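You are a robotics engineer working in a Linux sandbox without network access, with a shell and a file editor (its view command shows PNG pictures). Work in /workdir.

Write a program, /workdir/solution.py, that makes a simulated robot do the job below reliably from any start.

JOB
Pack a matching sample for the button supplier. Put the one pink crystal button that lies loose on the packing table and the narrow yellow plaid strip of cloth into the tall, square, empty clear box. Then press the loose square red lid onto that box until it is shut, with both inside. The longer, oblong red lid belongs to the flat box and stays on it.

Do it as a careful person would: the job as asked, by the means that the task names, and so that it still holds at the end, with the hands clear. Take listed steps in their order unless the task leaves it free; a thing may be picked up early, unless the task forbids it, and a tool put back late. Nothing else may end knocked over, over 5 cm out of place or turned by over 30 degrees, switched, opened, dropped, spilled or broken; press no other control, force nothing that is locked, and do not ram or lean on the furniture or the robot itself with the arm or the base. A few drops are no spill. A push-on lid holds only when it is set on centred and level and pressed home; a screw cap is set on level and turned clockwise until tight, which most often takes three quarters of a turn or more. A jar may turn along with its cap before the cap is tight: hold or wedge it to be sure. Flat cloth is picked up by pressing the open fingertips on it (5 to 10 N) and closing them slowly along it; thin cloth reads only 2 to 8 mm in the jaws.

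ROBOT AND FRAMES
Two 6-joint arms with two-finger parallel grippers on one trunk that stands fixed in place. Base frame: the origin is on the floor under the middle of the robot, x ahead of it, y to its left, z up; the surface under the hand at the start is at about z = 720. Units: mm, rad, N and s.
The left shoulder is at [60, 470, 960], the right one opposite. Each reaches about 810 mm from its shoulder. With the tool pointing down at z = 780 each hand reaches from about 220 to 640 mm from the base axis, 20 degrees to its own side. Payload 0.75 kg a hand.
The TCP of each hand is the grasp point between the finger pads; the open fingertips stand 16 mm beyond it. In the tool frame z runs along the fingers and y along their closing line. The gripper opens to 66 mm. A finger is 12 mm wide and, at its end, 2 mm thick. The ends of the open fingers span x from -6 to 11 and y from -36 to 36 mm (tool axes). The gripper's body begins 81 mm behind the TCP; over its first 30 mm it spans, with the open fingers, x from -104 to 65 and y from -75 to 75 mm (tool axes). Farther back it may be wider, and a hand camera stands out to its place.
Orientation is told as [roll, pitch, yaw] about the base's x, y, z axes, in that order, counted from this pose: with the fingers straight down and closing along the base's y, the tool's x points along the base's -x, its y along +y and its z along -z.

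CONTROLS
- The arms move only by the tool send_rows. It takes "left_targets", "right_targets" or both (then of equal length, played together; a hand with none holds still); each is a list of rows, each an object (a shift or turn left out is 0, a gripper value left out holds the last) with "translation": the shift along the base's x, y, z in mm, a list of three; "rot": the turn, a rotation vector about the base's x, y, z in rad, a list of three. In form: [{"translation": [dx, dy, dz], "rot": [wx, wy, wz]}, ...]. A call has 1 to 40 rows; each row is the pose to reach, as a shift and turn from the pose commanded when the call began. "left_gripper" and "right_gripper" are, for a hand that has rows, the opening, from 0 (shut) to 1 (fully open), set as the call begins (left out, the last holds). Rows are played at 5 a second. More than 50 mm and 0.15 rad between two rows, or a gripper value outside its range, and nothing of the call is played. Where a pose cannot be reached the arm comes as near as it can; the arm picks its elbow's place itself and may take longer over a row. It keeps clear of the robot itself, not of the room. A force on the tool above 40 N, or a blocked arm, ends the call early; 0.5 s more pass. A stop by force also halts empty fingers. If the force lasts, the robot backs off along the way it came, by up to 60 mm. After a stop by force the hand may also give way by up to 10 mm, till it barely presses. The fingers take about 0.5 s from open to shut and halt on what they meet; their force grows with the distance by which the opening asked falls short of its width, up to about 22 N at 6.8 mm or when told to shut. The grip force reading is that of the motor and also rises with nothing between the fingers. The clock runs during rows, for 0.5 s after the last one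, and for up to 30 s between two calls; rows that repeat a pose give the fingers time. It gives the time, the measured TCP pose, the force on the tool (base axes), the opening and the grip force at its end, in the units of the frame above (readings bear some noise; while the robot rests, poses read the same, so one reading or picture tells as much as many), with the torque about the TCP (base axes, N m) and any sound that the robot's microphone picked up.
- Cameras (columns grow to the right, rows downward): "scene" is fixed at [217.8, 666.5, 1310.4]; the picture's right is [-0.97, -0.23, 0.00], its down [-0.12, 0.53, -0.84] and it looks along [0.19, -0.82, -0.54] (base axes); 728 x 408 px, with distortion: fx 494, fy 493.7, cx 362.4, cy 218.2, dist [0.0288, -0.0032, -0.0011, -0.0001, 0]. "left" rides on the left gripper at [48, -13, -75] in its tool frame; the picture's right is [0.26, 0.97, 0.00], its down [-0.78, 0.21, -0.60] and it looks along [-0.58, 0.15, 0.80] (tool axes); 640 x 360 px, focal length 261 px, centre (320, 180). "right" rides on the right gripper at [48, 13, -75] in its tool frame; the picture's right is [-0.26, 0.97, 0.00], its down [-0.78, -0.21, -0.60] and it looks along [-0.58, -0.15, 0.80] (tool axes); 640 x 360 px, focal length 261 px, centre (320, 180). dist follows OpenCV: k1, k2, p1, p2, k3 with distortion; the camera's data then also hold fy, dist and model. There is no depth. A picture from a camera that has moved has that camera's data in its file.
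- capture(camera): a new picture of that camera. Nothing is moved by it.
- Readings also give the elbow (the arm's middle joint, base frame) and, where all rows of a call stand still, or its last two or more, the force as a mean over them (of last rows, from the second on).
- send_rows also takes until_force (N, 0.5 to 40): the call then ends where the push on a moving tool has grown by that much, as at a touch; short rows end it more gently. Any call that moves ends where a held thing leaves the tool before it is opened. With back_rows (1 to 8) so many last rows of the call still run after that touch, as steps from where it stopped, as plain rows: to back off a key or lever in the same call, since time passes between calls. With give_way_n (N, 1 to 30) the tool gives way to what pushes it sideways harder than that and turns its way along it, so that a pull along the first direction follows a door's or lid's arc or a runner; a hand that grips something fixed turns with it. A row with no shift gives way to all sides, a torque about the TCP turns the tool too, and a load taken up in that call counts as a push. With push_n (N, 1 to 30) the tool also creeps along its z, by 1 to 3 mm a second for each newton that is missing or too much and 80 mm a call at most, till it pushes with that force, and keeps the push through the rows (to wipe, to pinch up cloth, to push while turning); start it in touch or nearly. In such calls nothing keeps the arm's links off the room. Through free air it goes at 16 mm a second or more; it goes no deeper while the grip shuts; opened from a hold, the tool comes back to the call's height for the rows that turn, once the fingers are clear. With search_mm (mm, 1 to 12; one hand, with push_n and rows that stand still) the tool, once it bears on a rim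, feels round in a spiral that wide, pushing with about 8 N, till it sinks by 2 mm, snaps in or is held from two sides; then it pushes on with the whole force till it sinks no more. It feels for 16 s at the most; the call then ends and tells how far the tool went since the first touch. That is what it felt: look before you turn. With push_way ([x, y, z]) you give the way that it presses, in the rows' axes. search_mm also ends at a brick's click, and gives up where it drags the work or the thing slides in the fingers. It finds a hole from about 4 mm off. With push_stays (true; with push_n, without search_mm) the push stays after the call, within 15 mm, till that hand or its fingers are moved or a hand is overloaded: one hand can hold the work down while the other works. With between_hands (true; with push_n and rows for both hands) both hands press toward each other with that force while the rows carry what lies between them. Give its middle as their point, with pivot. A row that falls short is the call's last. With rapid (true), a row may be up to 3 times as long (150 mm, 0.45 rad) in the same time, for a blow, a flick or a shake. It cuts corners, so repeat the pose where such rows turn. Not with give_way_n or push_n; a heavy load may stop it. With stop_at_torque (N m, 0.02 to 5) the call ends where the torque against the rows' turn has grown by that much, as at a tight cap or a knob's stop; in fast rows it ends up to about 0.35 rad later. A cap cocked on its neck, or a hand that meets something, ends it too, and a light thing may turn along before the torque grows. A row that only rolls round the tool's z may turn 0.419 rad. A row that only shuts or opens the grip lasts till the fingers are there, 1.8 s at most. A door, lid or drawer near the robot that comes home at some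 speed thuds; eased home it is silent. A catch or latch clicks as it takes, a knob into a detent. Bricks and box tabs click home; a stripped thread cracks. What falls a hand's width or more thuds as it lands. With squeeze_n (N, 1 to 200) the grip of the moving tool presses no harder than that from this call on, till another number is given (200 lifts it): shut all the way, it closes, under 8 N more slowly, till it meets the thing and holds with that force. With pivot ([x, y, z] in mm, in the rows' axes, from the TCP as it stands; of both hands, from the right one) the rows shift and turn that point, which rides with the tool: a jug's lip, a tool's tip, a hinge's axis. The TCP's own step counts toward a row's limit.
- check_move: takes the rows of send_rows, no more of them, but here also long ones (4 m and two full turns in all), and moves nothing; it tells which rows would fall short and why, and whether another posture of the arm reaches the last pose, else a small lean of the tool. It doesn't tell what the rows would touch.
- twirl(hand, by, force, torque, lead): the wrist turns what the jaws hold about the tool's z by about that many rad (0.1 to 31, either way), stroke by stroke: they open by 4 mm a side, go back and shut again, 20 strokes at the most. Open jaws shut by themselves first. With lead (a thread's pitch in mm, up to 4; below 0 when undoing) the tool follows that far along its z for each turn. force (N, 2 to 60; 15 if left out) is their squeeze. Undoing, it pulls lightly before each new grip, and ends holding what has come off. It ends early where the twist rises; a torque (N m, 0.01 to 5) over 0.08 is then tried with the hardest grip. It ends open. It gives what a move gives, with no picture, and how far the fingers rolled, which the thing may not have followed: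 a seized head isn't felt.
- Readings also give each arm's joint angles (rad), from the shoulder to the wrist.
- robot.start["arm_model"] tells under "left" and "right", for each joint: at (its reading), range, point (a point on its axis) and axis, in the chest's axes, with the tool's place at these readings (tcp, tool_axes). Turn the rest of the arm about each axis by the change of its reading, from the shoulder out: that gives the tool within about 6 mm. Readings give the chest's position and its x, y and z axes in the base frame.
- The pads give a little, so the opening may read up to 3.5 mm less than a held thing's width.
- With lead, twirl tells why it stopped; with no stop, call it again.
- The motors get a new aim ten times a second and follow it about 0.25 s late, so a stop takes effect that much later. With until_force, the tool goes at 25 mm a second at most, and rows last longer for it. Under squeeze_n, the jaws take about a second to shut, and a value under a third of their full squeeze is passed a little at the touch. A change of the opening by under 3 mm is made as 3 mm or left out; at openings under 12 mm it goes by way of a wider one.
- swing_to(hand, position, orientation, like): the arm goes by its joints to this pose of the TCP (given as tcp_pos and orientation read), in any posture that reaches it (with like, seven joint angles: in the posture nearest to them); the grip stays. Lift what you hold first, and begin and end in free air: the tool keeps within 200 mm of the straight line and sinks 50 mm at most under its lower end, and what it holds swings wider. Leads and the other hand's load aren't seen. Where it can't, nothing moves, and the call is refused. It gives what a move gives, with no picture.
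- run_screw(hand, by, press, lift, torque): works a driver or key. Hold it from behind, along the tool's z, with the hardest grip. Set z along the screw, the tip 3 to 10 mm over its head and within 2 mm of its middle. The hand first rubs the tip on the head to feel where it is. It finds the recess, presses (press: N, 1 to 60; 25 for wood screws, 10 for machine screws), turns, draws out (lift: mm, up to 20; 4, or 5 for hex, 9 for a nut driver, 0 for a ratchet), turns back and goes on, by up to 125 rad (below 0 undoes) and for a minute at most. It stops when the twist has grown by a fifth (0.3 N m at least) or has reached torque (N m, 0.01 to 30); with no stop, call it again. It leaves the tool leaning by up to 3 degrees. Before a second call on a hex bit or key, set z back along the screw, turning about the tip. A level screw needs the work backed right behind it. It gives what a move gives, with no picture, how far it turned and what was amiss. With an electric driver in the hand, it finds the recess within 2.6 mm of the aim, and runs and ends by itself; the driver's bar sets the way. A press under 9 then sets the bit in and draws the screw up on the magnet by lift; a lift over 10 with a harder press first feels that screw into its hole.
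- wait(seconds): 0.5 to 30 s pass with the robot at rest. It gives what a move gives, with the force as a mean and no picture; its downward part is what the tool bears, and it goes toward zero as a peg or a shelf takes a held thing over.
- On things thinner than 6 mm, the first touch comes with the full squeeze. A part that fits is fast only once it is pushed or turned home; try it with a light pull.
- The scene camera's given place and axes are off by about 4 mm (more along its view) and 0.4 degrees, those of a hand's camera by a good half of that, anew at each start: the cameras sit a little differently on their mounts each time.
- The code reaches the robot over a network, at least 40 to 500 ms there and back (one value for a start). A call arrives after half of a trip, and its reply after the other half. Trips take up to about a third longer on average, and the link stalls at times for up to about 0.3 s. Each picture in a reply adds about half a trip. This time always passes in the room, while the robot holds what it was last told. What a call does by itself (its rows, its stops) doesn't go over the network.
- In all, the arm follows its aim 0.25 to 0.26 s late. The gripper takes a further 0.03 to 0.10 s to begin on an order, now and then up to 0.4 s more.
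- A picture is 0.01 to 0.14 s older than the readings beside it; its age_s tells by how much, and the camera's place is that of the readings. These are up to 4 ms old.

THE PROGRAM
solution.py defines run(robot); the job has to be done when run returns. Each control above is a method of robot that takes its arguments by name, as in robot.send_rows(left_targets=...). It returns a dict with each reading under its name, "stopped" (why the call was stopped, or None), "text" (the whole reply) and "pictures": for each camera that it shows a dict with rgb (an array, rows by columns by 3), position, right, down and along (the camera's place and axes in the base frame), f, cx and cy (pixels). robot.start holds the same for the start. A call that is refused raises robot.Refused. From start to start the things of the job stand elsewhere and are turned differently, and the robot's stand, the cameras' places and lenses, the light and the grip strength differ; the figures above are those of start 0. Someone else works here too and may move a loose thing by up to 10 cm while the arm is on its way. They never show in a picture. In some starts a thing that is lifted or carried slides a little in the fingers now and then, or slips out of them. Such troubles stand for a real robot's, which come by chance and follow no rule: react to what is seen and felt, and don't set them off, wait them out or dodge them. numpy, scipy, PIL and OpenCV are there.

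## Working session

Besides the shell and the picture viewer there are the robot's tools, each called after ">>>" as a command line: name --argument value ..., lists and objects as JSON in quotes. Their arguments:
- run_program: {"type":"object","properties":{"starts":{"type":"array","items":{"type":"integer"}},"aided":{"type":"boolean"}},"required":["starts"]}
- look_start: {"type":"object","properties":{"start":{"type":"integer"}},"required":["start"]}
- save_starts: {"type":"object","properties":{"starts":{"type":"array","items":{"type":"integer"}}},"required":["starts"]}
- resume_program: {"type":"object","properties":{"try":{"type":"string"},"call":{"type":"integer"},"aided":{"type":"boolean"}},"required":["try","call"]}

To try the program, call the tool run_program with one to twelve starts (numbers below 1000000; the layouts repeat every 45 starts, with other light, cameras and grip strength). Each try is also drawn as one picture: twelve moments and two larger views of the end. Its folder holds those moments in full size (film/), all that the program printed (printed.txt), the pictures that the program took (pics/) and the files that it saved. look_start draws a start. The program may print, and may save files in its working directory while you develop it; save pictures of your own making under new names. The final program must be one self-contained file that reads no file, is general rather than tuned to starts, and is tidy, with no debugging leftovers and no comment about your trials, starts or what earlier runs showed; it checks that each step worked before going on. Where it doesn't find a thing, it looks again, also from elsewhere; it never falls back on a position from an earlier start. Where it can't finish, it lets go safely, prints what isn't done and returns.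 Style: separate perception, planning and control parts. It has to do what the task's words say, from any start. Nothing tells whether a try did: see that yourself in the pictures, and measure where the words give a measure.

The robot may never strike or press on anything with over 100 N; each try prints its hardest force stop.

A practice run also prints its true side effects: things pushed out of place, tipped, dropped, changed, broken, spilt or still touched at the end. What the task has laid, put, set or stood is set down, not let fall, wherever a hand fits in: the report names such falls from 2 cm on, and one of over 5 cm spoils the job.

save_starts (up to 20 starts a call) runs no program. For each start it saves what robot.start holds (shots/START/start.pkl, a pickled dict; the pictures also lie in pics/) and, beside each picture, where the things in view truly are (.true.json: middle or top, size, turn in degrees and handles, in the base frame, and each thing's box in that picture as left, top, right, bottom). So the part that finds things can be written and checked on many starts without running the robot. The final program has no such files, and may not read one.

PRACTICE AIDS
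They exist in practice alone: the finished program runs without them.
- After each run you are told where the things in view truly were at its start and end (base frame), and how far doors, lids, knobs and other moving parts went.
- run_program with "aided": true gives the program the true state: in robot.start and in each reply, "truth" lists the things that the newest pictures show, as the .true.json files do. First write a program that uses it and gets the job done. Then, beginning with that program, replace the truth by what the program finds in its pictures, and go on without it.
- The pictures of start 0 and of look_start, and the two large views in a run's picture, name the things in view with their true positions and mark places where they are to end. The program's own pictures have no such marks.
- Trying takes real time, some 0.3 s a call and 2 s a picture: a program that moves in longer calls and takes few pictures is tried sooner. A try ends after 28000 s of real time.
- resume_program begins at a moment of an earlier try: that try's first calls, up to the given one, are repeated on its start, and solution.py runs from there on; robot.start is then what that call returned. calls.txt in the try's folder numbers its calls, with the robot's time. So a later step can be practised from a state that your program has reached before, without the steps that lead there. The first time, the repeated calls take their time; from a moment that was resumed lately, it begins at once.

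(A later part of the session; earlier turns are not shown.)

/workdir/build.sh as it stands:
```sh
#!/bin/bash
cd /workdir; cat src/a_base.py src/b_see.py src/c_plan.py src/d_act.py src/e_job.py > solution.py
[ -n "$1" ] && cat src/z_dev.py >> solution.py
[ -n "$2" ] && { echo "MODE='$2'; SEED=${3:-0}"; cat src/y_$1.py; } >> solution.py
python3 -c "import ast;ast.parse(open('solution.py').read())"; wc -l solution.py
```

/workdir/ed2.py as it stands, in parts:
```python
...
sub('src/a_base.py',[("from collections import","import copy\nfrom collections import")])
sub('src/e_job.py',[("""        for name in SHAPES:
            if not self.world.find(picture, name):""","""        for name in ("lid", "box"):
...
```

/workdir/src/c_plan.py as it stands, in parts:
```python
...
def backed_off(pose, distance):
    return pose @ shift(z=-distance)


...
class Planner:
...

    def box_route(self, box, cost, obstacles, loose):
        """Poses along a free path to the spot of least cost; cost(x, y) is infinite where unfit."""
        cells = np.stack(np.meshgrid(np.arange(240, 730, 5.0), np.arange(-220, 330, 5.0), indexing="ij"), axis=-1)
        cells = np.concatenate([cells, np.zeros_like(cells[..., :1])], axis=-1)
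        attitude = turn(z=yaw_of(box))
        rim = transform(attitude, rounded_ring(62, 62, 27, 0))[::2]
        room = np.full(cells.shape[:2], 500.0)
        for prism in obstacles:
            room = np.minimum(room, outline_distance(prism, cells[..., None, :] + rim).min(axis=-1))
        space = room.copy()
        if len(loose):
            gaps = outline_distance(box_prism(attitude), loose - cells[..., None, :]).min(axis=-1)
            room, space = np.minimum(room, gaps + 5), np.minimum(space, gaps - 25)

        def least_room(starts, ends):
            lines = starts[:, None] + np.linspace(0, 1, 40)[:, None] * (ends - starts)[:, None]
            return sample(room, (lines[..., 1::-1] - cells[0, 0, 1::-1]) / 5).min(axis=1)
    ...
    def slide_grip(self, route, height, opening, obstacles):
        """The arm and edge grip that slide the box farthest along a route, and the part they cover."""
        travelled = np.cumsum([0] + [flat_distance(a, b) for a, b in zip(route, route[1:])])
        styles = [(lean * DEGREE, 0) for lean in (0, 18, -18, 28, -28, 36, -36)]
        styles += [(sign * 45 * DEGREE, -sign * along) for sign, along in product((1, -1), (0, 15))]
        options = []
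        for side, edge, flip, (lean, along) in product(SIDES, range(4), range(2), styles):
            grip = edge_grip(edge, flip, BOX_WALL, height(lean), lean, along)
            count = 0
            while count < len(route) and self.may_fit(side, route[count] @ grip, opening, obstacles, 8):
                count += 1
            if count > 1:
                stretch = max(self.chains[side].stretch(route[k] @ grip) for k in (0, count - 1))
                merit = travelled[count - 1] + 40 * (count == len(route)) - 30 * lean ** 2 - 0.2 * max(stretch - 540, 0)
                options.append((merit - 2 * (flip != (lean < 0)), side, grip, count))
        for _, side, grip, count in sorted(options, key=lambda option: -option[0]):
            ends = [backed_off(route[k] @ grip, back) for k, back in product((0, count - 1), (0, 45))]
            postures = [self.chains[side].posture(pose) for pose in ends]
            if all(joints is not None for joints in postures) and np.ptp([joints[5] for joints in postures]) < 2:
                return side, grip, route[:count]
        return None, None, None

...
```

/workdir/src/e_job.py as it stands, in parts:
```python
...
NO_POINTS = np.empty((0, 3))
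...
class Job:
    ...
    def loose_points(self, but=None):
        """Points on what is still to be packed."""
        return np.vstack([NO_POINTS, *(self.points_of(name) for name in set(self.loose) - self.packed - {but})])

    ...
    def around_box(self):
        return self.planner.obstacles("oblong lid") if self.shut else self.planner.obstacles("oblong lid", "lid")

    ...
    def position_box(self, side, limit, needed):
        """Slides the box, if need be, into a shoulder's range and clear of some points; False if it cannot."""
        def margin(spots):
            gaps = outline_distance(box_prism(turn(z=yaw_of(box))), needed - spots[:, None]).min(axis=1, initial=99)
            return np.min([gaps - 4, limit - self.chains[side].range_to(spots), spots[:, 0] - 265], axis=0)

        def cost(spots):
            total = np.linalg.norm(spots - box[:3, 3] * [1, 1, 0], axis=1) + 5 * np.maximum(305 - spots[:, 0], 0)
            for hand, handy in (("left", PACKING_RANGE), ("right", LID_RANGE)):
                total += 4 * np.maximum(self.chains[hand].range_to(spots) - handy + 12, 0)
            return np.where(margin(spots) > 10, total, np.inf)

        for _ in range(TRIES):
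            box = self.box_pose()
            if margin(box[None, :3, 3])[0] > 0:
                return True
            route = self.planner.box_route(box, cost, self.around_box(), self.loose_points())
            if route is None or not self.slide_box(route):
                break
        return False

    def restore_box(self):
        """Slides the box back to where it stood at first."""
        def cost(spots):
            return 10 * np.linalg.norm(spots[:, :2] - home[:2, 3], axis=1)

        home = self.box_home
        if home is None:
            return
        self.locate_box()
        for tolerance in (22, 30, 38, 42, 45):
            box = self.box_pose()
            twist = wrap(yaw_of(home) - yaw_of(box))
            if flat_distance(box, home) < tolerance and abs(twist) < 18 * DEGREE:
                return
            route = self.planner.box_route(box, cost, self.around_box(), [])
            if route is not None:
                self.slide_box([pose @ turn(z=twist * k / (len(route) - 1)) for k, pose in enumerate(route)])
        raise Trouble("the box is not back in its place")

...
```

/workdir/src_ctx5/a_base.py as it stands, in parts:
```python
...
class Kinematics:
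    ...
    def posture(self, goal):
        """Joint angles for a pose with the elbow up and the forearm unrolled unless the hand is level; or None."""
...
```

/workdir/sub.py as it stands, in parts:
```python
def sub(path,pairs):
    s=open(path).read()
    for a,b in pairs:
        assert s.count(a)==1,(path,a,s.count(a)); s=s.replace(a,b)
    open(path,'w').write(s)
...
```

```bash
cd /workdir && cat > /tmp/e.py <<'E'
from sub import *
sub('src/c_plan.py',[
('''    def box_route(self, box, cost, obstacles, loose):
        """Poses along a free path to the spot of least cost; cost(x, y) is infinite where unfit."""
''','''    def box_route(self, box, home, cost, obstacles, loose):
        """Poses along a free path to the spot of least cost, or None.

        The back of the table is cluttered, so there the path keeps in front of where the box has stood.
        """
'''),
('''        room = np.full(cells.shape[:2], 500.0)
        for prism in obstacles:
''','''        x, y = cells[..., 0], cells[..., 1]
        room = 40 + np.max([400 - x, *(at[0, 3] - x - 0.6 * np.abs(at[1, 3] - y) for at in (box, home))], axis=0)
        for prism in obstacles:
'''),
('''            ends = [backed_off(route[k] @ grip, back) for k, back in product((0, count - 1), (0, 45))]
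            postures = [self.chains[side].posture(pose) for pose in ends]
''','''            poses = [backed_off(route[k] @ grip, back) for k, back in product((0, count - 1), (0, 45))]
            poses += [pose @ grip for pose in route[4:count - 1:4]]
            postures = [self.chains[side].posture(pose) for pose in poses]
'''),
])
sub('src/e_job.py',[
('route = self.planner.box_route(box, cost, self.around_box(), self.loose_points())','route = self.planner.box_route(box, self.box_home, cost, self.around_box(), self.loose_points())'),
('route = self.planner.box_route(box, cost, self.around_box(), [])','route = self.planner.box_route(box, home, cost, self.around_box(), NO_POINTS)'),
])
E
python3 /tmp/e.py && python3 dry.py 33.3 33.0 40.0 18.2 11.6 v | cut -c1-220; cat src/b_see.py | head -300
```

```text
  set down button [340. 220. 723.]
Trying again: the box was hemmed in.
  slide [531.  50.] [345.   5.] -> [345.   5.] True
  slide [362.  13.] [530.  50.] -> [530.  50.] True
33.3 strip box [531.  50.] y71 btn [390.  89.] strip [463. 166.] obl [ 490. -120.] | ok | slides 2 sets 1 ['the box was hemmed in.'] []
  set down button [340. 220. 723.]
Trying again: the box was hemmed in.
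  slide [531.  50.] [345.   5.] -> [345.   5.] True
  slide [362.  13.] [530.  50.] -> [530.  50.] True
33.0 - box [531.  50.] y71 btn [390.  89.] strip [470. 246.] obl [ 490. -120.] | ok | slides 2 sets 1 ['the box was hemmed in.'] []
  set down button [340. 240. 723.]
Trying again: the box was hemmed in.
  slide [518.  89.] [345.   5.] -> [345.   5.] True
  slide [356.  20.] [520.  90.] -> [520.  90.] True
40.0 - box [518.  89.] y-82 btn [405.  64.] strip [470. 246.] obl [ 490. -120.] | ok | slides 2 sets 1 ['the box was hemmed in.'] []
  set down button [ 250. -200.  723.]
Trying again: the box was hemmed in.
  slide [429. -23.] [340.   0.] -> [340.  -0.] True
  slide [341.  19.] [430. -25.] -> [430. -25.] True
18.2 button box [429. -23.] y42 btn [220. -18.] strip [420. 196.] obl [ 440. -170.] | ok | slides 2 sets 1 ['the box was hemmed in.'] []
  set down button [ 280. -200.  723.]
Trying again: the box was hemmed in.
  slide [596. -19.] [340.   0.] -> [340.   0.] True
  slide [356.  10.] [595. -20.] -> [595. -20.] True
11.6 button box [596. -19.] y78 btn [322. -63.] strip [470. 196.] obl [ 490. -170.] | ok | slides 2 sets 1 ['the box was hemmed in.'] []
good 5 of 5
# ======================================================================================
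# Perception
# ======================================================================================

def rounded_ring(half_x, half_y, radius, z):
    angles = (np.arange(4)[:, None] + np.linspace(0, 1, 7)) * np.pi / 2
    corners = np.array([[1, 1], [-1, 1], [-1, -1], [1, -1]]) * [half_x - radius, half_y - radius]
    x, y = corners[:, :1] + radius * np.cos(angles), corners[:, 1:] + radius * np.sin(angles)
    return np.c_[x.ravel(), y.ravel(), np.full(x.size, z)]


def lid_hull(half_x, half_y, radius):
    profile = ((0.7, -8.6), (0.0, 5.6), (0.4, 7.0), (1.4, 8.1), (3.0, 8.6))
    return np.vstack([rounded_ring(half_x - inset, half_y - inset, radius - inset, z) for inset, z in profile])


def make_shape(parts, feature, contrast, symmetry, heights, freedom):
    rests = [upright(0, 0, TABLE + height, yaw) for height in heights for yaw in np.arange(0, symmetry - 1e-6, 7.5 * DEGREE)]
    return Shape(parts, np.vstack(parts), feature, contrast, symmetry, rests, freedom)


def leaning_rests(hull):
    """The ways in which a square lid may lean on something or lie askew on the box."""
    rests = []
    for tilt, toward, yaw in product((20, 38, 55, 72), np.arange(0, 360, 30), np.arange(0, 90, 15)):
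        attitude = turn(z=toward * DEGREE) @ turn(y=tilt * DEGREE) @ turn(z=yaw * DEGREE)
        heights = [-transform(attitude, hull)[:, 2].min()] + [BOX_HEIGHT] * (tilt < 45)
        rests += [shift(z=TABLE + height) @ attitude for height in heights]
    return rests


Shape = namedtuple("Shape", "parts hull feature contrast symmetry rests freedom")
BOX_FLANGE = np.vstack([rounded_ring(59, 59, 26.5, 91.8), rounded_ring(59, 59, 26.5, 89.8)])
BOX_BODY = np.vstack([rounded_ring(55, 55, 23, 89.8), rounded_ring(49.1, 49.1, 21.5, 1.5)])
SHAPES = {
    "lid": make_shape([lid_hull(62.3, 62.3, 28.6)], "red", 0.15, np.pi / 2, (9, 40, 70, 96), (14, 12)),
    "oblong lid": make_shape([lid_hull(84.8, 48.8, 29.4)], "red", 0.15, np.pi, [59.5], (1, 0.3)),
    "box": make_shape([BOX_FLANGE, BOX_BODY], "tint", 0.016, np.pi / 2, [0], (0.3, 0.1)),
}
LIDS = ("lid", "oblong lid")
LEANING = leaning_rests(SHAPES["lid"].hull)
Fit = namedtuple("Fit", "view information gradient support coverage surprise searched")


def table_white(rgb):
    """The colour in which a camera shows the white table."""
    pixels = rgb.reshape(-1, 3)[::7].astype(np.float32)
    order = np.argsort(pixels.sum(axis=1))
    return np.median(pixels[order[int(0.8 * len(order)):int(0.95 * len(order))]], axis=0)


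class Picture:
    """One picture: its lens, its colour features and the joint readings that belong to it."""

    def __init__(self, camera, data, joints, white):
        self.camera, self.joints = camera, joints
        self.focal = np.array([data["f"], data.get("fy", data["f"])])
        self.centre = np.array([data["cx"], data["cy"]]) - 0.5
        self.distortion = np.zeros(5) if data.get("dist") is None else np.array(data["dist"], float)
        colour = cv2.GaussianBlur(data["rgb"].astype(np.float32), (0, 0), 0.7) / white
        red, green, blue = cv2.split(colour)
        brightest, self.grey = colour.max(axis=2), colour.mean(axis=2)
        self.features = {
            "red": red - green,
            "tint": cv2.GaussianBlur(blue - red, (0, 0), 0.7),
            "pink": np.minimum(red - green, 2.5 * (blue - green)) / (brightest + 0.1),
            "yellow": (np.minimum(red, green) - blue - np.abs(red - 1.15 * green) / 2) / (brightest + 0.1),
        }
        self.is_red = (red - np.maximum(green, blue)) > 0.35 * brightest + 0.03
        self.is_dark = (brightest < 0.36) & ~self.is_red
        self.red_patches = cv2.connectedComponents(self.is_red.astype(np.uint8))[1]
        self.is_plain = (brightest - colour.min(axis=2) < 0.17 * brightest) & (brightest > 0.42)
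        self.is_smooth = np.abs(self.grey - cv2.blur(self.grey, (5, 5))) < 0.03
        self.is_burnt = (data["rgb"].min(axis=2) > 251).astype(np.float32)
        self.blind = {"red": self.is_dark.astype(np.float32), "tint": (~self.is_plain).astype(np.float32)}

    def take_dark_as_background(self):
        """For views in which no part of the robot can be in front of the lid."""
        self.blind["red"] = np.zeros_like(self.grey)

    def footprint(self, hull, view):
        """The pixels that a convex body covers, given its pose in the camera."""
        points, mask = transform(view, hull), np.zeros(self.grey.shape, np.uint8)
        if view[2, 3] > 40:
            corners = np.round(8 * np.clip(self.project(points), -3000, 3000)).astype(np.int32)
            cv2.fillConvexPoly(mask, cv2.convexHull(corners), 1, shift=3)
        return mask > 0

    def project(self, points):
        """Pixels of points that are given in the camera's frame."""
        plane = points[..., :2] / np.maximum(points[..., 2:], 1.0)
        if self.distortion.any():
            k1, k2, p1, p2, k3 = self.distortion
            x, y = plane[..., 0], plane[..., 1]
            r2 = np.minimum(x * x + y * y, 2.0)
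            gain = 1 + r2 * (k1 + r2 * (k2 + r2 * k3)) + 2 * (p1 * y + p2 * x)
            plane = np.stack([x * gain + p2 * r2, y * gain + p1 * r2], axis=-1)
        return plane * self.focal + self.centre

    def cast(self, camera, pixels, height):
        """Where the rays through these pixels meet a level plane."""
        plane = (np.reshape(pixels, (-1, 1, 2)) - self.centre) / self.focal
        plane = cv2.undistortPoints(plane, np.eye(3), self.distortion)[:, 0]
        rays = np.c_[plane, np.ones(len(plane))] @ camera[:3, :3].T
        return camera[:3, 3] + rays * (height - camera[2, 3]) / np.minimum(rays[:, 2:], -1e-3)

    def top_view(self, camera, image, middle, height, half, outside=0.0):
        """An image resampled onto a level square, one cell to the mm, with rows along x."""
        steps = np.arange(-half, half + 1.0)
        x, y = np.meshgrid(middle[0] + steps, middle[1] + steps, indexing="ij")
        points = np.stack([x, y, np.full_like(x, height)], axis=-1)
        return sample(image, self.project(transform(invert(camera), points)), outside)


def sample(image, pixels, outside=0.0):
    return cv2.remap(image.astype(np.float32, copy=False), pixels.astype(np.float32), None,
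                     cv2.INTER_LINEAR, borderMode=cv2.BORDER_CONSTANT, borderValue=outside)


def silhouette(picture, hull, view, count):
    """Points along a convex body's outline: on the body, in the picture, and outward normals."""
    seen = transform(view, hull)
    pixels = picture.project(seen)
    first = cv2.convexHull(pixels.astype(np.float32), returnPoints=False)[:, 0]
    second = np.roll(first, -1)
    sides = pixels[second] - pixels[first]
    lengths = np.hypot(*sides.T) + 1e-9
    ends = np.cumsum(lengths)
    along = np.arange(count) * ends[-1] / count
    k = np.searchsorted(ends, along, "right")
    share = 1 - (ends[k] - along) / lengths[k]
    depth = np.maximum(seen[:, 2], 1.0)
    share = share * depth[first[k]] / (share * depth[first[k]] + (1 - share) * depth[second[k]])
    points = hull[first[k]] + share[:, None] * (hull[second[k]] - hull[first[k]])
    normals = sides[k, ::-1] * [1, -1] / lengths[k, None]
    return points, picture.project(transform(view, points)), normals


def beyond(ring, pixels):
    """How far pixels lie outside a silhouette."""
    _, rim, normals = ring
    return (pixels @ normals.T - np.sum(rim * normals, axis=1)).max(axis=1)


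def outline(picture, shape, view, cover):
    """The silhouette of a shape made of convex parts, less where tabs may hang or another body covers it."""
    rings = [silhouette(picture, part, view, 40 + 120 // len(shape.parts)) for part in shape.parts]
    points, pixels, normals = (np.vstack(column) for column in zip(*rings))
    keep = np.all([beyond(ring, pixels) > -0.05 for ring in rings], axis=0)
    if shape.feature == "red":
        keep &= (points[:, 2] > 0) | (np.abs(points[:, :2]).min(axis=1) > LID_TAB)
    if cover is not None:
        keep &= beyond(silhouette(picture, *cover, 40), pixels) > 5 * picture.focal[0] / view[2, 3]
    return points[keep], pixels[keep], normals[keep]


def outline_score(picture, shape, pixels, normals, gap):
    """How well each row of pixels runs along the edge of the shape's colour; 1 is best."""
    inner, outer = pixels - gap * normals, pixels + gap * normals
    feature, blind = picture.features[shape.feature], picture.blind[shape.feature]
    inside = sample(feature, inner)
    score = np.clip((inside - sample(feature, outer)) / shape.contrast, -1, 1)
    if shape.feature == "red":
        score = np.where(inside > shape.contrast, np.maximum(score, 0.25), -1)
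    return np.where(sample(blind, inner, 1) + sample(blind, outer, 1) > 0.3, 0.1, score).mean(axis=1)


def find_edges(picture, shape, pixels, normals, reach):
    """For each outline point: was an edge found, is it hidden, and how far out does it lie."""
    def across(image):
        return np.mean([sample(image, lines + k * beside) for k in range(-2, 3)], axis=0)

    steps = np.arange(-reach - 1.5, reach + 1.6, 0.5)
    lines = pixels[:, None] + steps[:, None] * normals[:, None]
    beside = 1.5 * normals[:, None, ::-1] * [1, -1]
    values = across(picture.features[shape.feature])
    blind = cv2.dilate(sample(picture.blind[shape.feature], lines, 1), np.ones((1, 11))) > 0.3
    drop, hidden = values[:, :-4] - values[:, 4:], blind[:, blind.shape[1] // 2]
    if shape.feature == "red":
        hidden = hidden | (values.min(axis=1) > shape.contrast) & (values[:, -1] > 0.5 * values[:, 0])
    else:
        grey = across(picture.grey)
        lighter = grey[:, :-4] - grey[:, 4:]
        drop += 0.2 * np.maximum(lighter * (grey[:, 4:] < 0.8), -lighter * (grey[:, 4:] > 0.55))
        hidden = hidden | (sample(picture.is_burnt, lines).mean(axis=1) > 0.8)
    drop = np.where(blind[:, 2:-2], 0, drop)
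    steps, before, peak, after = steps[3:-3], drop[:, :-2], drop[:, 1:-1], drop[:, 2:]
    is_peak = (peak > 0.5 * shape.contrast) & (peak >= np.maximum(before, after)) & (np.minimum(before, after) > 0)
    best = np.argmax(is_peak * np.sqrt(np.abs(peak)) * np.exp(-0.5 * (steps / reach) ** 2), axis=1)
    found, before, peak, after = (table[np.arange(len(best)), best] for table in (is_peak, before, peak, after))
    offset = steps[best] + 0.25 * (before - after) / np.minimum(before - 2 * peak + after, -1e-6)
    return found & ~hidden, hidden, offset


def pixel_slopes(picture, view, points):
    """How the pixels of a shape's points move with a twist of the shape."""
    seen = transform(view, points)
    depth = np.maximum(seen[:, 2], 1.0)[:, None, None]
    by_shift = np.concatenate([np.broadcast_to(np.eye(2), (len(seen), 2, 2)), -seen[:, :2, None] / depth], axis=2)
    by_shift = by_shift * picture.focal[:, None] / depth @ view[:3, :3]
    return np.concatenate([by_shift, np.cross(points[:, None], by_shift)], axis=2)


def coarse_offset(picture, shape, view, spread, ring):
    """The shift in the picture, within the uncertainty, that lays the outline on its edges."""
    points, pixels, normals = (column[::2] for column in ring)
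    slopes = pixel_slopes(picture, view, points)
    common = slopes.mean(axis=0)
    scatter = common @ spread @ common.T + np.eye(2)
    warp = np.sqrt(np.einsum("nij,jk,nik->n", slopes - common, spread, slopes - common).mean())
    gap = float(np.clip(warp, 2, 6))
    radius = min(3.5 * np.sqrt(np.linalg.eigvalsh(scatter)[-1]), 90)
    offsets = np.reshape(np.meshgrid(*2 * [np.linspace(-radius, radius, 2 * int(radius / gap * 1.5) + 1)]), (2, -1)).T
    unlikely = np.einsum("ni,ij,nj->n", offsets, np.linalg.inv(scatter), offsets)
    scores = outline_score(picture, shape, pixels + offsets[:, None], normals, gap) - 0.005 * unlikely
    return offsets[np.argmax(scores)], gap, radius


def fit_outline(picture, shape, view, spread, cover):
    """Lays a shape on its edges, given its expected pose in the camera and that pose's covariance.

    cover(error) gives the hull and view of a body that overlaps the shape, or None.
    """
    if view[2, 3] < 40 or np.abs(view[:2, 3]).max() > 2 * view[2, 3]:
        return None
    tolerance = max(0.9 if shape.feature == "red" else 1.3, 0.8 * picture.focal[0] / np.linalg.norm(view[:3, 3]))
    error = np.zeros(6)
    ring = outline(picture, shape, view, cover(error))
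    if len(ring[0]) < 30:
        return None
    offset, gap, radius = coarse_offset(picture, shape, view, spread, ring)
    for reach in np.ceil(np.array([2 * gap, 2 * gap, 1.5 * gap, gap, 2, 2]) * max(1, tolerance / 1.5)):
        current = view @ from_twist(error)
        points, pixels, normals = outline(picture, shape, current, cover(error))
        if len(points) < 15:
            return None
        found, hidden, distance = find_edges(picture, shape, pixels + offset, normals, reach)
        if found.sum() < 15:
            return None
        slopes = np.einsum("ni,nij->nj", normals, pixel_slopes(picture, current, points))[found]
        misses = distance[found]
        distance = misses + normals[found] @ offset
        for _ in range(4):
            weights = 0.12 / (0.5 * tolerance) ** 2 / (1 + (misses / max(reach / 4, 0.5 * tolerance)) ** 2)
            information, gradient = slopes.T * weights @ slopes, slopes.T * weights @ distance
            step = np.linalg.solve(np.eye(6) + spread @ information, spread @ gradient - error)
            misses = distance - slopes @ step
        error, offset = error + step, np.zeros(2)
    good = np.sum(np.abs(misses) < tolerance)
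    return Fit(current, information, gradient, good / np.sum(~hidden), good / len(hidden),
               error @ np.linalg.solve(spread, error), radius > 20 * tolerance)


def is_sound(fit):
    """The farther a fit lies from what was expected, the more of its outline must be seen."""
    return (fit is not None and fit.support > 0.58 + 0.012 * fit.surprise + 0.12 * fit.searched
            and fit.coverage > 0.25 + 0.2 * fit.searched)


def red_areas(picture, covered):
    """How much red a footprint covers, how much else it covers, and how much adjoining red it leaves bare."""
    patches = picture.red_patches[covered & (picture.blind["red"] == 0)]
    red = np.count_nonzero(patches)
    adjoining = np.bincount(picture.red_patches.ravel())[np.unique(patches[patches > 0])].sum()
    return red, len(patches) - red, adjoining - red


def sweep(picture, camera, shape, rests):
    """Moves a shape over the table in each resting pose; yields the best matches with their scores."""
    cell, to_camera = 72.0, invert(camera)
    grid = np.array([(x, y, 0.0) for x, y in product(np.arange(-34, 35, 4), repeat=2)]) @ camera[:3, :3]
    for x, y in product(*(np.arange(low + cell / 2, high + cell / 2, cell) for low, high in WORK_AREA)):
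        for height in {round(rest[2, 3] / 15) for rest in rests}:
            middle = transform(to_camera, [x, y, 15 * height + shape.hull[:, 2].mean()])
            if middle[2] < 100 or np.any(np.abs(picture.project(middle) - picture.centre) > picture.centre + 30):
                continue
            offsets = grid
            if shape.feature == "red":
                offsets = grid[sample(picture.is_red, picture.project(middle + grid[None]))[0] > 0.5]
            for rest in rests:
                if len(offsets) and round(rest[2, 3] / 15) == height:
                    view = to_camera @ shift(x, y) @ rest
                    points, _, normals = silhouette(picture, shape.hull, view, 48)
                    pixels = picture.project(transform(view, points) + offsets[:, None])
                    scores = outline_score(picture, shape, pixels, normals, max(2.0, 3.0 * picture.focal[0] / middle[2]))
                    if scores.max() > 0.4:
                        yield scores.max(), camera @ shift(*offsets[np.argmax(scores)]) @ view


def distinct(matches):
    """The poses of scored matches, best first, without those that are much like a better one."""
    poses = []
    for _, pose in sorted(matches, key=lambda match: -match[0]):
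        if not any(np.linalg.norm(pose[:3, 3] - other[:3, 3]) < 25 and pose[:3, 2] @ other[:3, 2] > 0.96 for other in poses):
            poses.append(pose)
            yield pose


class World:
    """A Kalman filter over the joint offsets, the cameras' mounts and the poses of the things."""
```

```bash
cd /workdir && ./build.sh dev && sed -n 300,600p src/b_see.py
```

```text
2024 solution.py
    """A Kalman filter over the joint offsets, the cameras' mounts and the poses of the things."""

    CAMERAS = ("left", "right", "scene")
    BLOCKS = ("left joints", "right joints", "jitter") + CAMERAS + tuple(SHAPES)

    def __init__(self, start, chains, joints):
        self.chains, self.state, self.holder = chains, {"jitter": np.eye(4)}, {}
        self.covariance = np.zeros((6 * len(self.BLOCKS),) * 2)
        self.last_joints, self.lid_may_lean = dict(joints), False
        for side in SIDES:
            self.state[side + " joints"] = np.zeros(6)
            self._reset(side + " joints", np.array([1.2, 1.5, 1.5, 2.5, 2.5, 2.5]) * DEGREE)
        for camera in self.CAMERAS:
            data = start["pictures"][camera]
            pose = from_axes([data["right"], data["down"], data["along"]], data["position"])
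            if camera in SIDES:
                pose = invert(chains[camera].hand(joints[camera])) @ pose
            self.state[camera] = pose
            self._reset(camera, np.repeat([1.7, 0.25 * DEGREE] if camera in SIDES else [5, 0.4 * DEGREE], 3))

    def _span(self, block):
        first = 6 * self.BLOCKS.index(block)
        return slice(first, first + 6)

    def _reset(self, block, deviations):
        span = self._span(block)
        self.covariance[span, :] = self.covariance[:, span] = 0
        self.covariance[span, span] = np.diag(np.square(deviations))

    def _locate(self, name, joints, state):
        """The pose of a camera or thing, and its twist in the base frame for each filter entry."""
        pose, slopes = state[name], np.zeros((6, len(self.covariance)))
        side = name if name in SIDES else self.holder.get(name)
        if side:
            hand, slopes[:, self._span(side + " joints")] = self.chains[side].chain(
                joints[side] + state[side + " joints"])
            pose = hand @ pose
        slopes[:, self._span(name)] = adjoint(pose)
        if name in self.CAMERAS:
            pose = pose @ state["jitter"]
            slopes[:, self._span("jitter")] = adjoint(pose)
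        return pose, slopes

    def _view(self, picture, name, state):
        camera, camera_slopes = self._locate(picture.camera, picture.joints, state)
        thing, thing_slopes = self._locate(name, picture.joints, state)
        return invert(camera) @ thing, adjoint(invert(thing)) @ (thing_slopes - camera_slopes)

    def _corrected(self, change):
        return {block: value + change[self._span(block)] if value.ndim == 1
                else value @ from_twist(change[self._span(block)]) for block, value in self.state.items()}

    def snapshot(self):
        return dict(self.state), dict(self.holder), self.covariance.copy()

    def restore(self, snapshot):
        self.state, self.holder, self.covariance = (part.copy() for part in snapshot)

    def offsets(self, side):
        return self.state[side + " joints"]

    def knows(self, name):
        return name in self.state

    def pose(self, name):
        """A thing's pose: in the base frame, or in the frame of the hand that holds it."""
        return self.state[name]

    def camera(self, picture):
        return self._locate(picture.camera, picture.joints, self.state)[0]

    def put(self, name, pose, across, height, tilt, yaw, holder=None):
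        """Starts a thing's estimate afresh, with these standard deviations."""
        self.state[name], self.holder[name] = pose, holder
        self._reset(name, [across, across, height, tilt * DEGREE, tilt * DEGREE, yaw * DEGREE])

    def loosen(self, name):
        """Allows for a nudge to a thing that stands on the table."""
        if self.knows(name):
            self.put(name, self.state[name], 5, 0.5, 0.2, 3)

    def settle_lid(self):
        """A lid that seems to lie low and nearly level does lie flat on the table."""
        lid = self.state["lid"]
        if lid[2, 3] < TABLE + 28 and tilt_of(lid) < 15 * DEGREE:
            self.put("lid", upright(*lid[:2, 3], TABLE + 8.6, yaw_of(lid)), 8, 1, 1, 4)

    def forget(self, name):
        self.state.pop(name, None)
        self.holder.pop(name, None)

    def begin(self, picture):
        """Allows for the sag that changes with the posture and for each picture's own error."""
        for side in SIDES:
            travel = np.abs(picture.joints[side] - self.last_joints[side]).max()
            span = self._span(side + " joints")
            self.covariance[span, span] += np.eye(6) * travel * (0.12 * DEGREE) ** 2
        self.last_joints = picture.joints
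        self.state["jitter"] = np.eye(4)
        self._reset("jitter", np.repeat([1.0, 0.15 * DEGREE], 3))

    def match(self, picture, name):
        def cover(error):
            if not self.knows(neighbour):
                return None
            change = self.covariance @ slopes.T @ np.linalg.solve(spread, error)
            return SHAPES[neighbour].hull, self._view(picture, neighbour, self._corrected(change))[0]

        view, slopes = self._view(picture, name, self.state)
        spread, neighbour = slopes @ self.covariance @ slopes.T, dict(zip(LIDS, LIDS[::-1])).get(name)
        return fit_outline(picture, SHAPES[name], view, spread, cover)

    def absorb(self, picture, name, fit):
        change = np.zeros(len(self.covariance))
        for _ in range(3):
            view, slopes = self._view(picture, name, self._corrected(change))
            miss = to_twist(invert(fit.view) @ view) - slopes @ change
            link = self.covariance @ slopes.T
            gain = link @ np.linalg.inv(np.eye(6) + fit.information @ slopes @ link)
            change = gain @ (fit.gradient - fit.information @ miss)
        self.state = self._corrected(change)
        covariance = self.covariance - gain @ fit.information @ link.T
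        self.covariance = (covariance + covariance.T) / 2

    def footprint(self, picture, name):
        return picture.footprint(SHAPES[name].hull, self._view(picture, name, self.state)[0])

    def bare_red(self, picture):
        """The share of the red at the lids that their estimates do not account for."""
        covered = [self.footprint(picture, name) for name in LIDS if self.knows(name)]
        red, _, bare = red_areas(picture, np.any(covered, axis=0))
        return bare / max(red + bare, 1)

    def track(self, picture, name, coverage=0.0):
        """Refines a thing's pose from a picture; False if it does not show where expected."""
        fit = self.match(picture, name) if self.knows(name) else None
        if not is_sound(fit) or fit.coverage < coverage or name == "oblong lid" and fit.support < 0.9:
            return False
        saved = self.snapshot()
        self.absorb(picture, name, fit)
        if name in LIDS and not self.holder.get("lid") and self.bare_red(picture) > 0.11:
            self.restore(saved)
            return False
        return True

    def glimpsed(self, picture, name):
        """Whether the little that a picture can show of a thing's outline is where it should be."""
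        fit = self.match(picture, name)
        return fit is not None and fit.support > 0.85 and fit.surprise < 10

    def candidates(self, picture, name):
        """Rough poses, best first, at which a thing may stand in a picture."""
        camera, shape = self.camera(picture), SHAPES[name]
        rests = shape.rests + LEANING * (name == "lid" and self.lid_may_lean)
        found = islice(distinct(sweep(picture, camera, shape, rests)), 12 if len(rests) < 100 else 18)
        return [pose for pose in found if name != "box" or looks_empty(picture, camera, pose)]

    def assume(self, name, pose):
        """Starts a thing's estimate from a rough pose, keeping to the side that was called its front."""
        if self.knows(name) and not self.holder[name]:
            step = SHAPES[name].symmetry
            pose = pose @ turn(z=step * round((yaw_of(self.pose(name)) - yaw_of(pose)) / step))
        self.put(name, pose, 15, *SHAPES[name].freedom, 6)

    def _try_pose(self, picture, name, pose):
        """Where a thing would be found from a rough pose, and its fit; the filter stays as it is."""
        saved = self.snapshot()
        for lid in LIDS:
            self.forget(lid)
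        self.assume(name, pose)
        fit = self.match(picture, name)
        if fit is not None:
            self.absorb(picture, name, fit)
            pose = self.pose(name)
        self.restore(saved)
        return pose, fit

    def _trials(self, picture, name):
        """The poses at which a thing may stand in a picture, each with its fit."""
        for pose in self.candidates(picture, name):
            for _ in range(3):
                pose, fit = self._try_pose(picture, name, pose)
                if fit is None or fit.support > 0.9 and fit.coverage > 0.7:
                    break
            if fit is not None:
                yield pose, fit

    def _box_guesses(self, picture):
        """A box that shows plainly but does not stand on the table means that the filter is too sure of itself."""
        trials = list(self._trials(picture, "box"))
        surprise = min([fit.surprise for _, fit in trials if fit.coverage > 0.8], default=0)
        if surprise > 10:
            self.covariance *= surprise
            trials = list(self._trials(picture, "box"))
        return [{"box": pose} for pose, fit in sorted(trials, key=lambda trial: -trial[1].coverage) if is_sound(fit)]

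    def _lid_guesses(self, picture):
        """Both lids are sought together, as either can hide or mimic the other: the pair must fill the red."""
        lids, oblongs = ([({name: pose}, picture.footprint(SHAPES[name].hull, fit.view), fit.coverage - 0.01 * fit.surprise)
                          for pose, fit in self._trials(picture, name) if is_sound(fit) or name != "lid"] for name in LIDS)
        if self.knows("oblong lid"):
            oblongs.append(({}, self.footprint(picture, "oblong lid"), 1.0))
        guesses = []
        for (lid, covered, edges), (oblong, also_covered, more_edges) in product(lids, [*oblongs, ({}, False, 0.0)]):
            red, other, bare = red_areas(picture, covered | also_covered)
            guesses.append(((red - other / 2 - bare) * (1 + 0.6 * edges + 0.1 * more_edges), {**lid, **oblong}))
        return [guess for _, guess in sorted(guesses, key=lambda guess: -guess[0])]

    def find(self, picture, name):
        """Searches a whole picture for the lid or the box and starts its estimate anew; False if it is not there."""
        guesses = self._lid_guesses(picture) if name == "lid" else self._box_guesses(picture)
        saved = self.snapshot()
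        for guess in guesses[:3]:
            for thing, pose in guess.items():
                self.assume(thing, pose)
            if self.track(picture, name, coverage=0.45):
                if "oblong lid" in guess:
                    self.track(picture, "oblong lid")
                return True
            self.restore(saved)
        return False


def looks_empty(picture, camera, box):
    """Tells the box from the clear tubs that are full of buttons."""
    steps = np.linspace(-42, 42, 22)
    floor = np.array([[(x, y, z) for x, y in product(steps, steps)] for z in (5.0, 50.0)])
    pixels = picture.project(transform(invert(camera) @ box, floor))
    packed = (picture.features["yellow"] > 0.1) | (picture.features["pink"] > 0.1)
    counted = sample(~(picture.is_dark | picture.is_red | packed), pixels) > 0.9
    return counted.any() and sample(picture.is_plain & picture.is_smooth, pixels)[counted].mean() > 0.6


def coloured_patches(picture, camera, mask, height):
    """The middle and area of each patch of a mask that lies in the work area, on a level plane."""
    for contour in cv2.findContours(mask.astype(np.uint8), cv2.RETR_EXTERNAL, cv2.CHAIN_APPROX_NONE)[0]:
        if len(contour) < 6:
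            continue
        outline = picture.cast(camera, cv2.convexHull(contour).astype(float), height)
        moments = cv2.moments(outline[:, :2].astype(np.float32))
        if moments["m00"] > 1:
            middle = np.array([moments["m10"] / moments["m00"], moments["m01"] / moments["m00"], height])
            if all(low < value < high for value, (low, high) in zip(middle, WORK_AREA)):
                yield middle, moments["m00"]


def find_red(picture, camera):
    """The middles of the red patches that are large enough to hold a lid, largest first."""
    patches = sorted(coloured_patches(picture, camera, picture.is_red, TABLE + 60), key=lambda patch: -patch[1])
    return [middle for middle, area in patches if area > 2000]


def find_button(picture, camera, expected=None, height=TABLE + 2.6):
    """The middle of the pink button that lies by itself on a smooth ground, or None."""
    pink, best = picture.features["pink"] > 0.13, (0.83, None)
    ignored = picture.is_dark | picture.is_red | (picture.features["yellow"] > 0.1)
    counted = cv2.dilate(ignored.astype(np.uint8), np.ones((5, 5))) == 0
    radius = np.hypot(*np.mgrid[-40:41, -40:41])
    for middle, area in coloured_patches(picture, camera, pink, height):
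        if 55 < area < 260:
            around = (radius > 13) & (radius < 40) & (picture.top_view(camera, counted, middle, height, 40) > 0.9)
            if around.sum() > 1200:
                smooth = picture.top_view(camera, picture.is_smooth & ~pink, middle, height, 40)
                score = smooth[around].mean() - 0.08 * abs(np.log(area / 130))
                if expected is not None and np.linalg.norm(middle - expected) < 60:
                    score += 0.3
                if score > best[0]:
                    best = score, middle
    return best[1]


Strip = namedtuple("Strip", "middle points depth")


def find_strip(picture, camera, height=TABLE + 1):
    """The yellow plaid strip: its middle, its points, and a map of their distance from its edge."""
    yellow = picture.features["yellow"]
    joined = cv2.morphologyEx((yellow > 0.2).astype(np.uint8), cv2.MORPH_CLOSE, np.ones((5, 5)))
    disc, half, best = cv2.getStructuringElement(cv2.MORPH_ELLIPSE, (13, 13)), 85, (200, None)
    for middle, area in coloured_patches(picture, camera, joined, height):
        if not 120 < area < 7000:
            continue
        colour, plain, smooth = (picture.top_view(camera, image, middle, height, half)
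                                 for image in (yellow, picture.is_plain, picture.is_smooth))
        cloth = cv2.morphologyEx((colour > 0.2).astype(np.uint8), cv2.MORPH_CLOSE, disc) & (plain < 0.5)
        labels = cv2.connectedComponents(cv2.dilate(cloth, disc))[1] * cloth
        if not labels.any():
            continue
        cloth = (labels == np.bincount(labels[labels > 0]).argmax()).astype(np.uint8)
        around = cv2.dilate(cloth, disc, iterations=3) > cv2.dilate(cloth, disc)
        merit = np.percentile(colour[cloth > 0], 75) + 0.4 * np.mean((plain * smooth)[around])
        if best[0] < cloth.sum() < 3000 and merit > 0.47:
            cells = np.argwhere(cloth)[::5]
            points = np.c_[cells - half, np.zeros(len(cells))] + middle
            best = cloth.sum(), Strip(middle, points, cv2.distanceTransform(cloth, cv2.DIST_L2, 5))
    return best[1]
```

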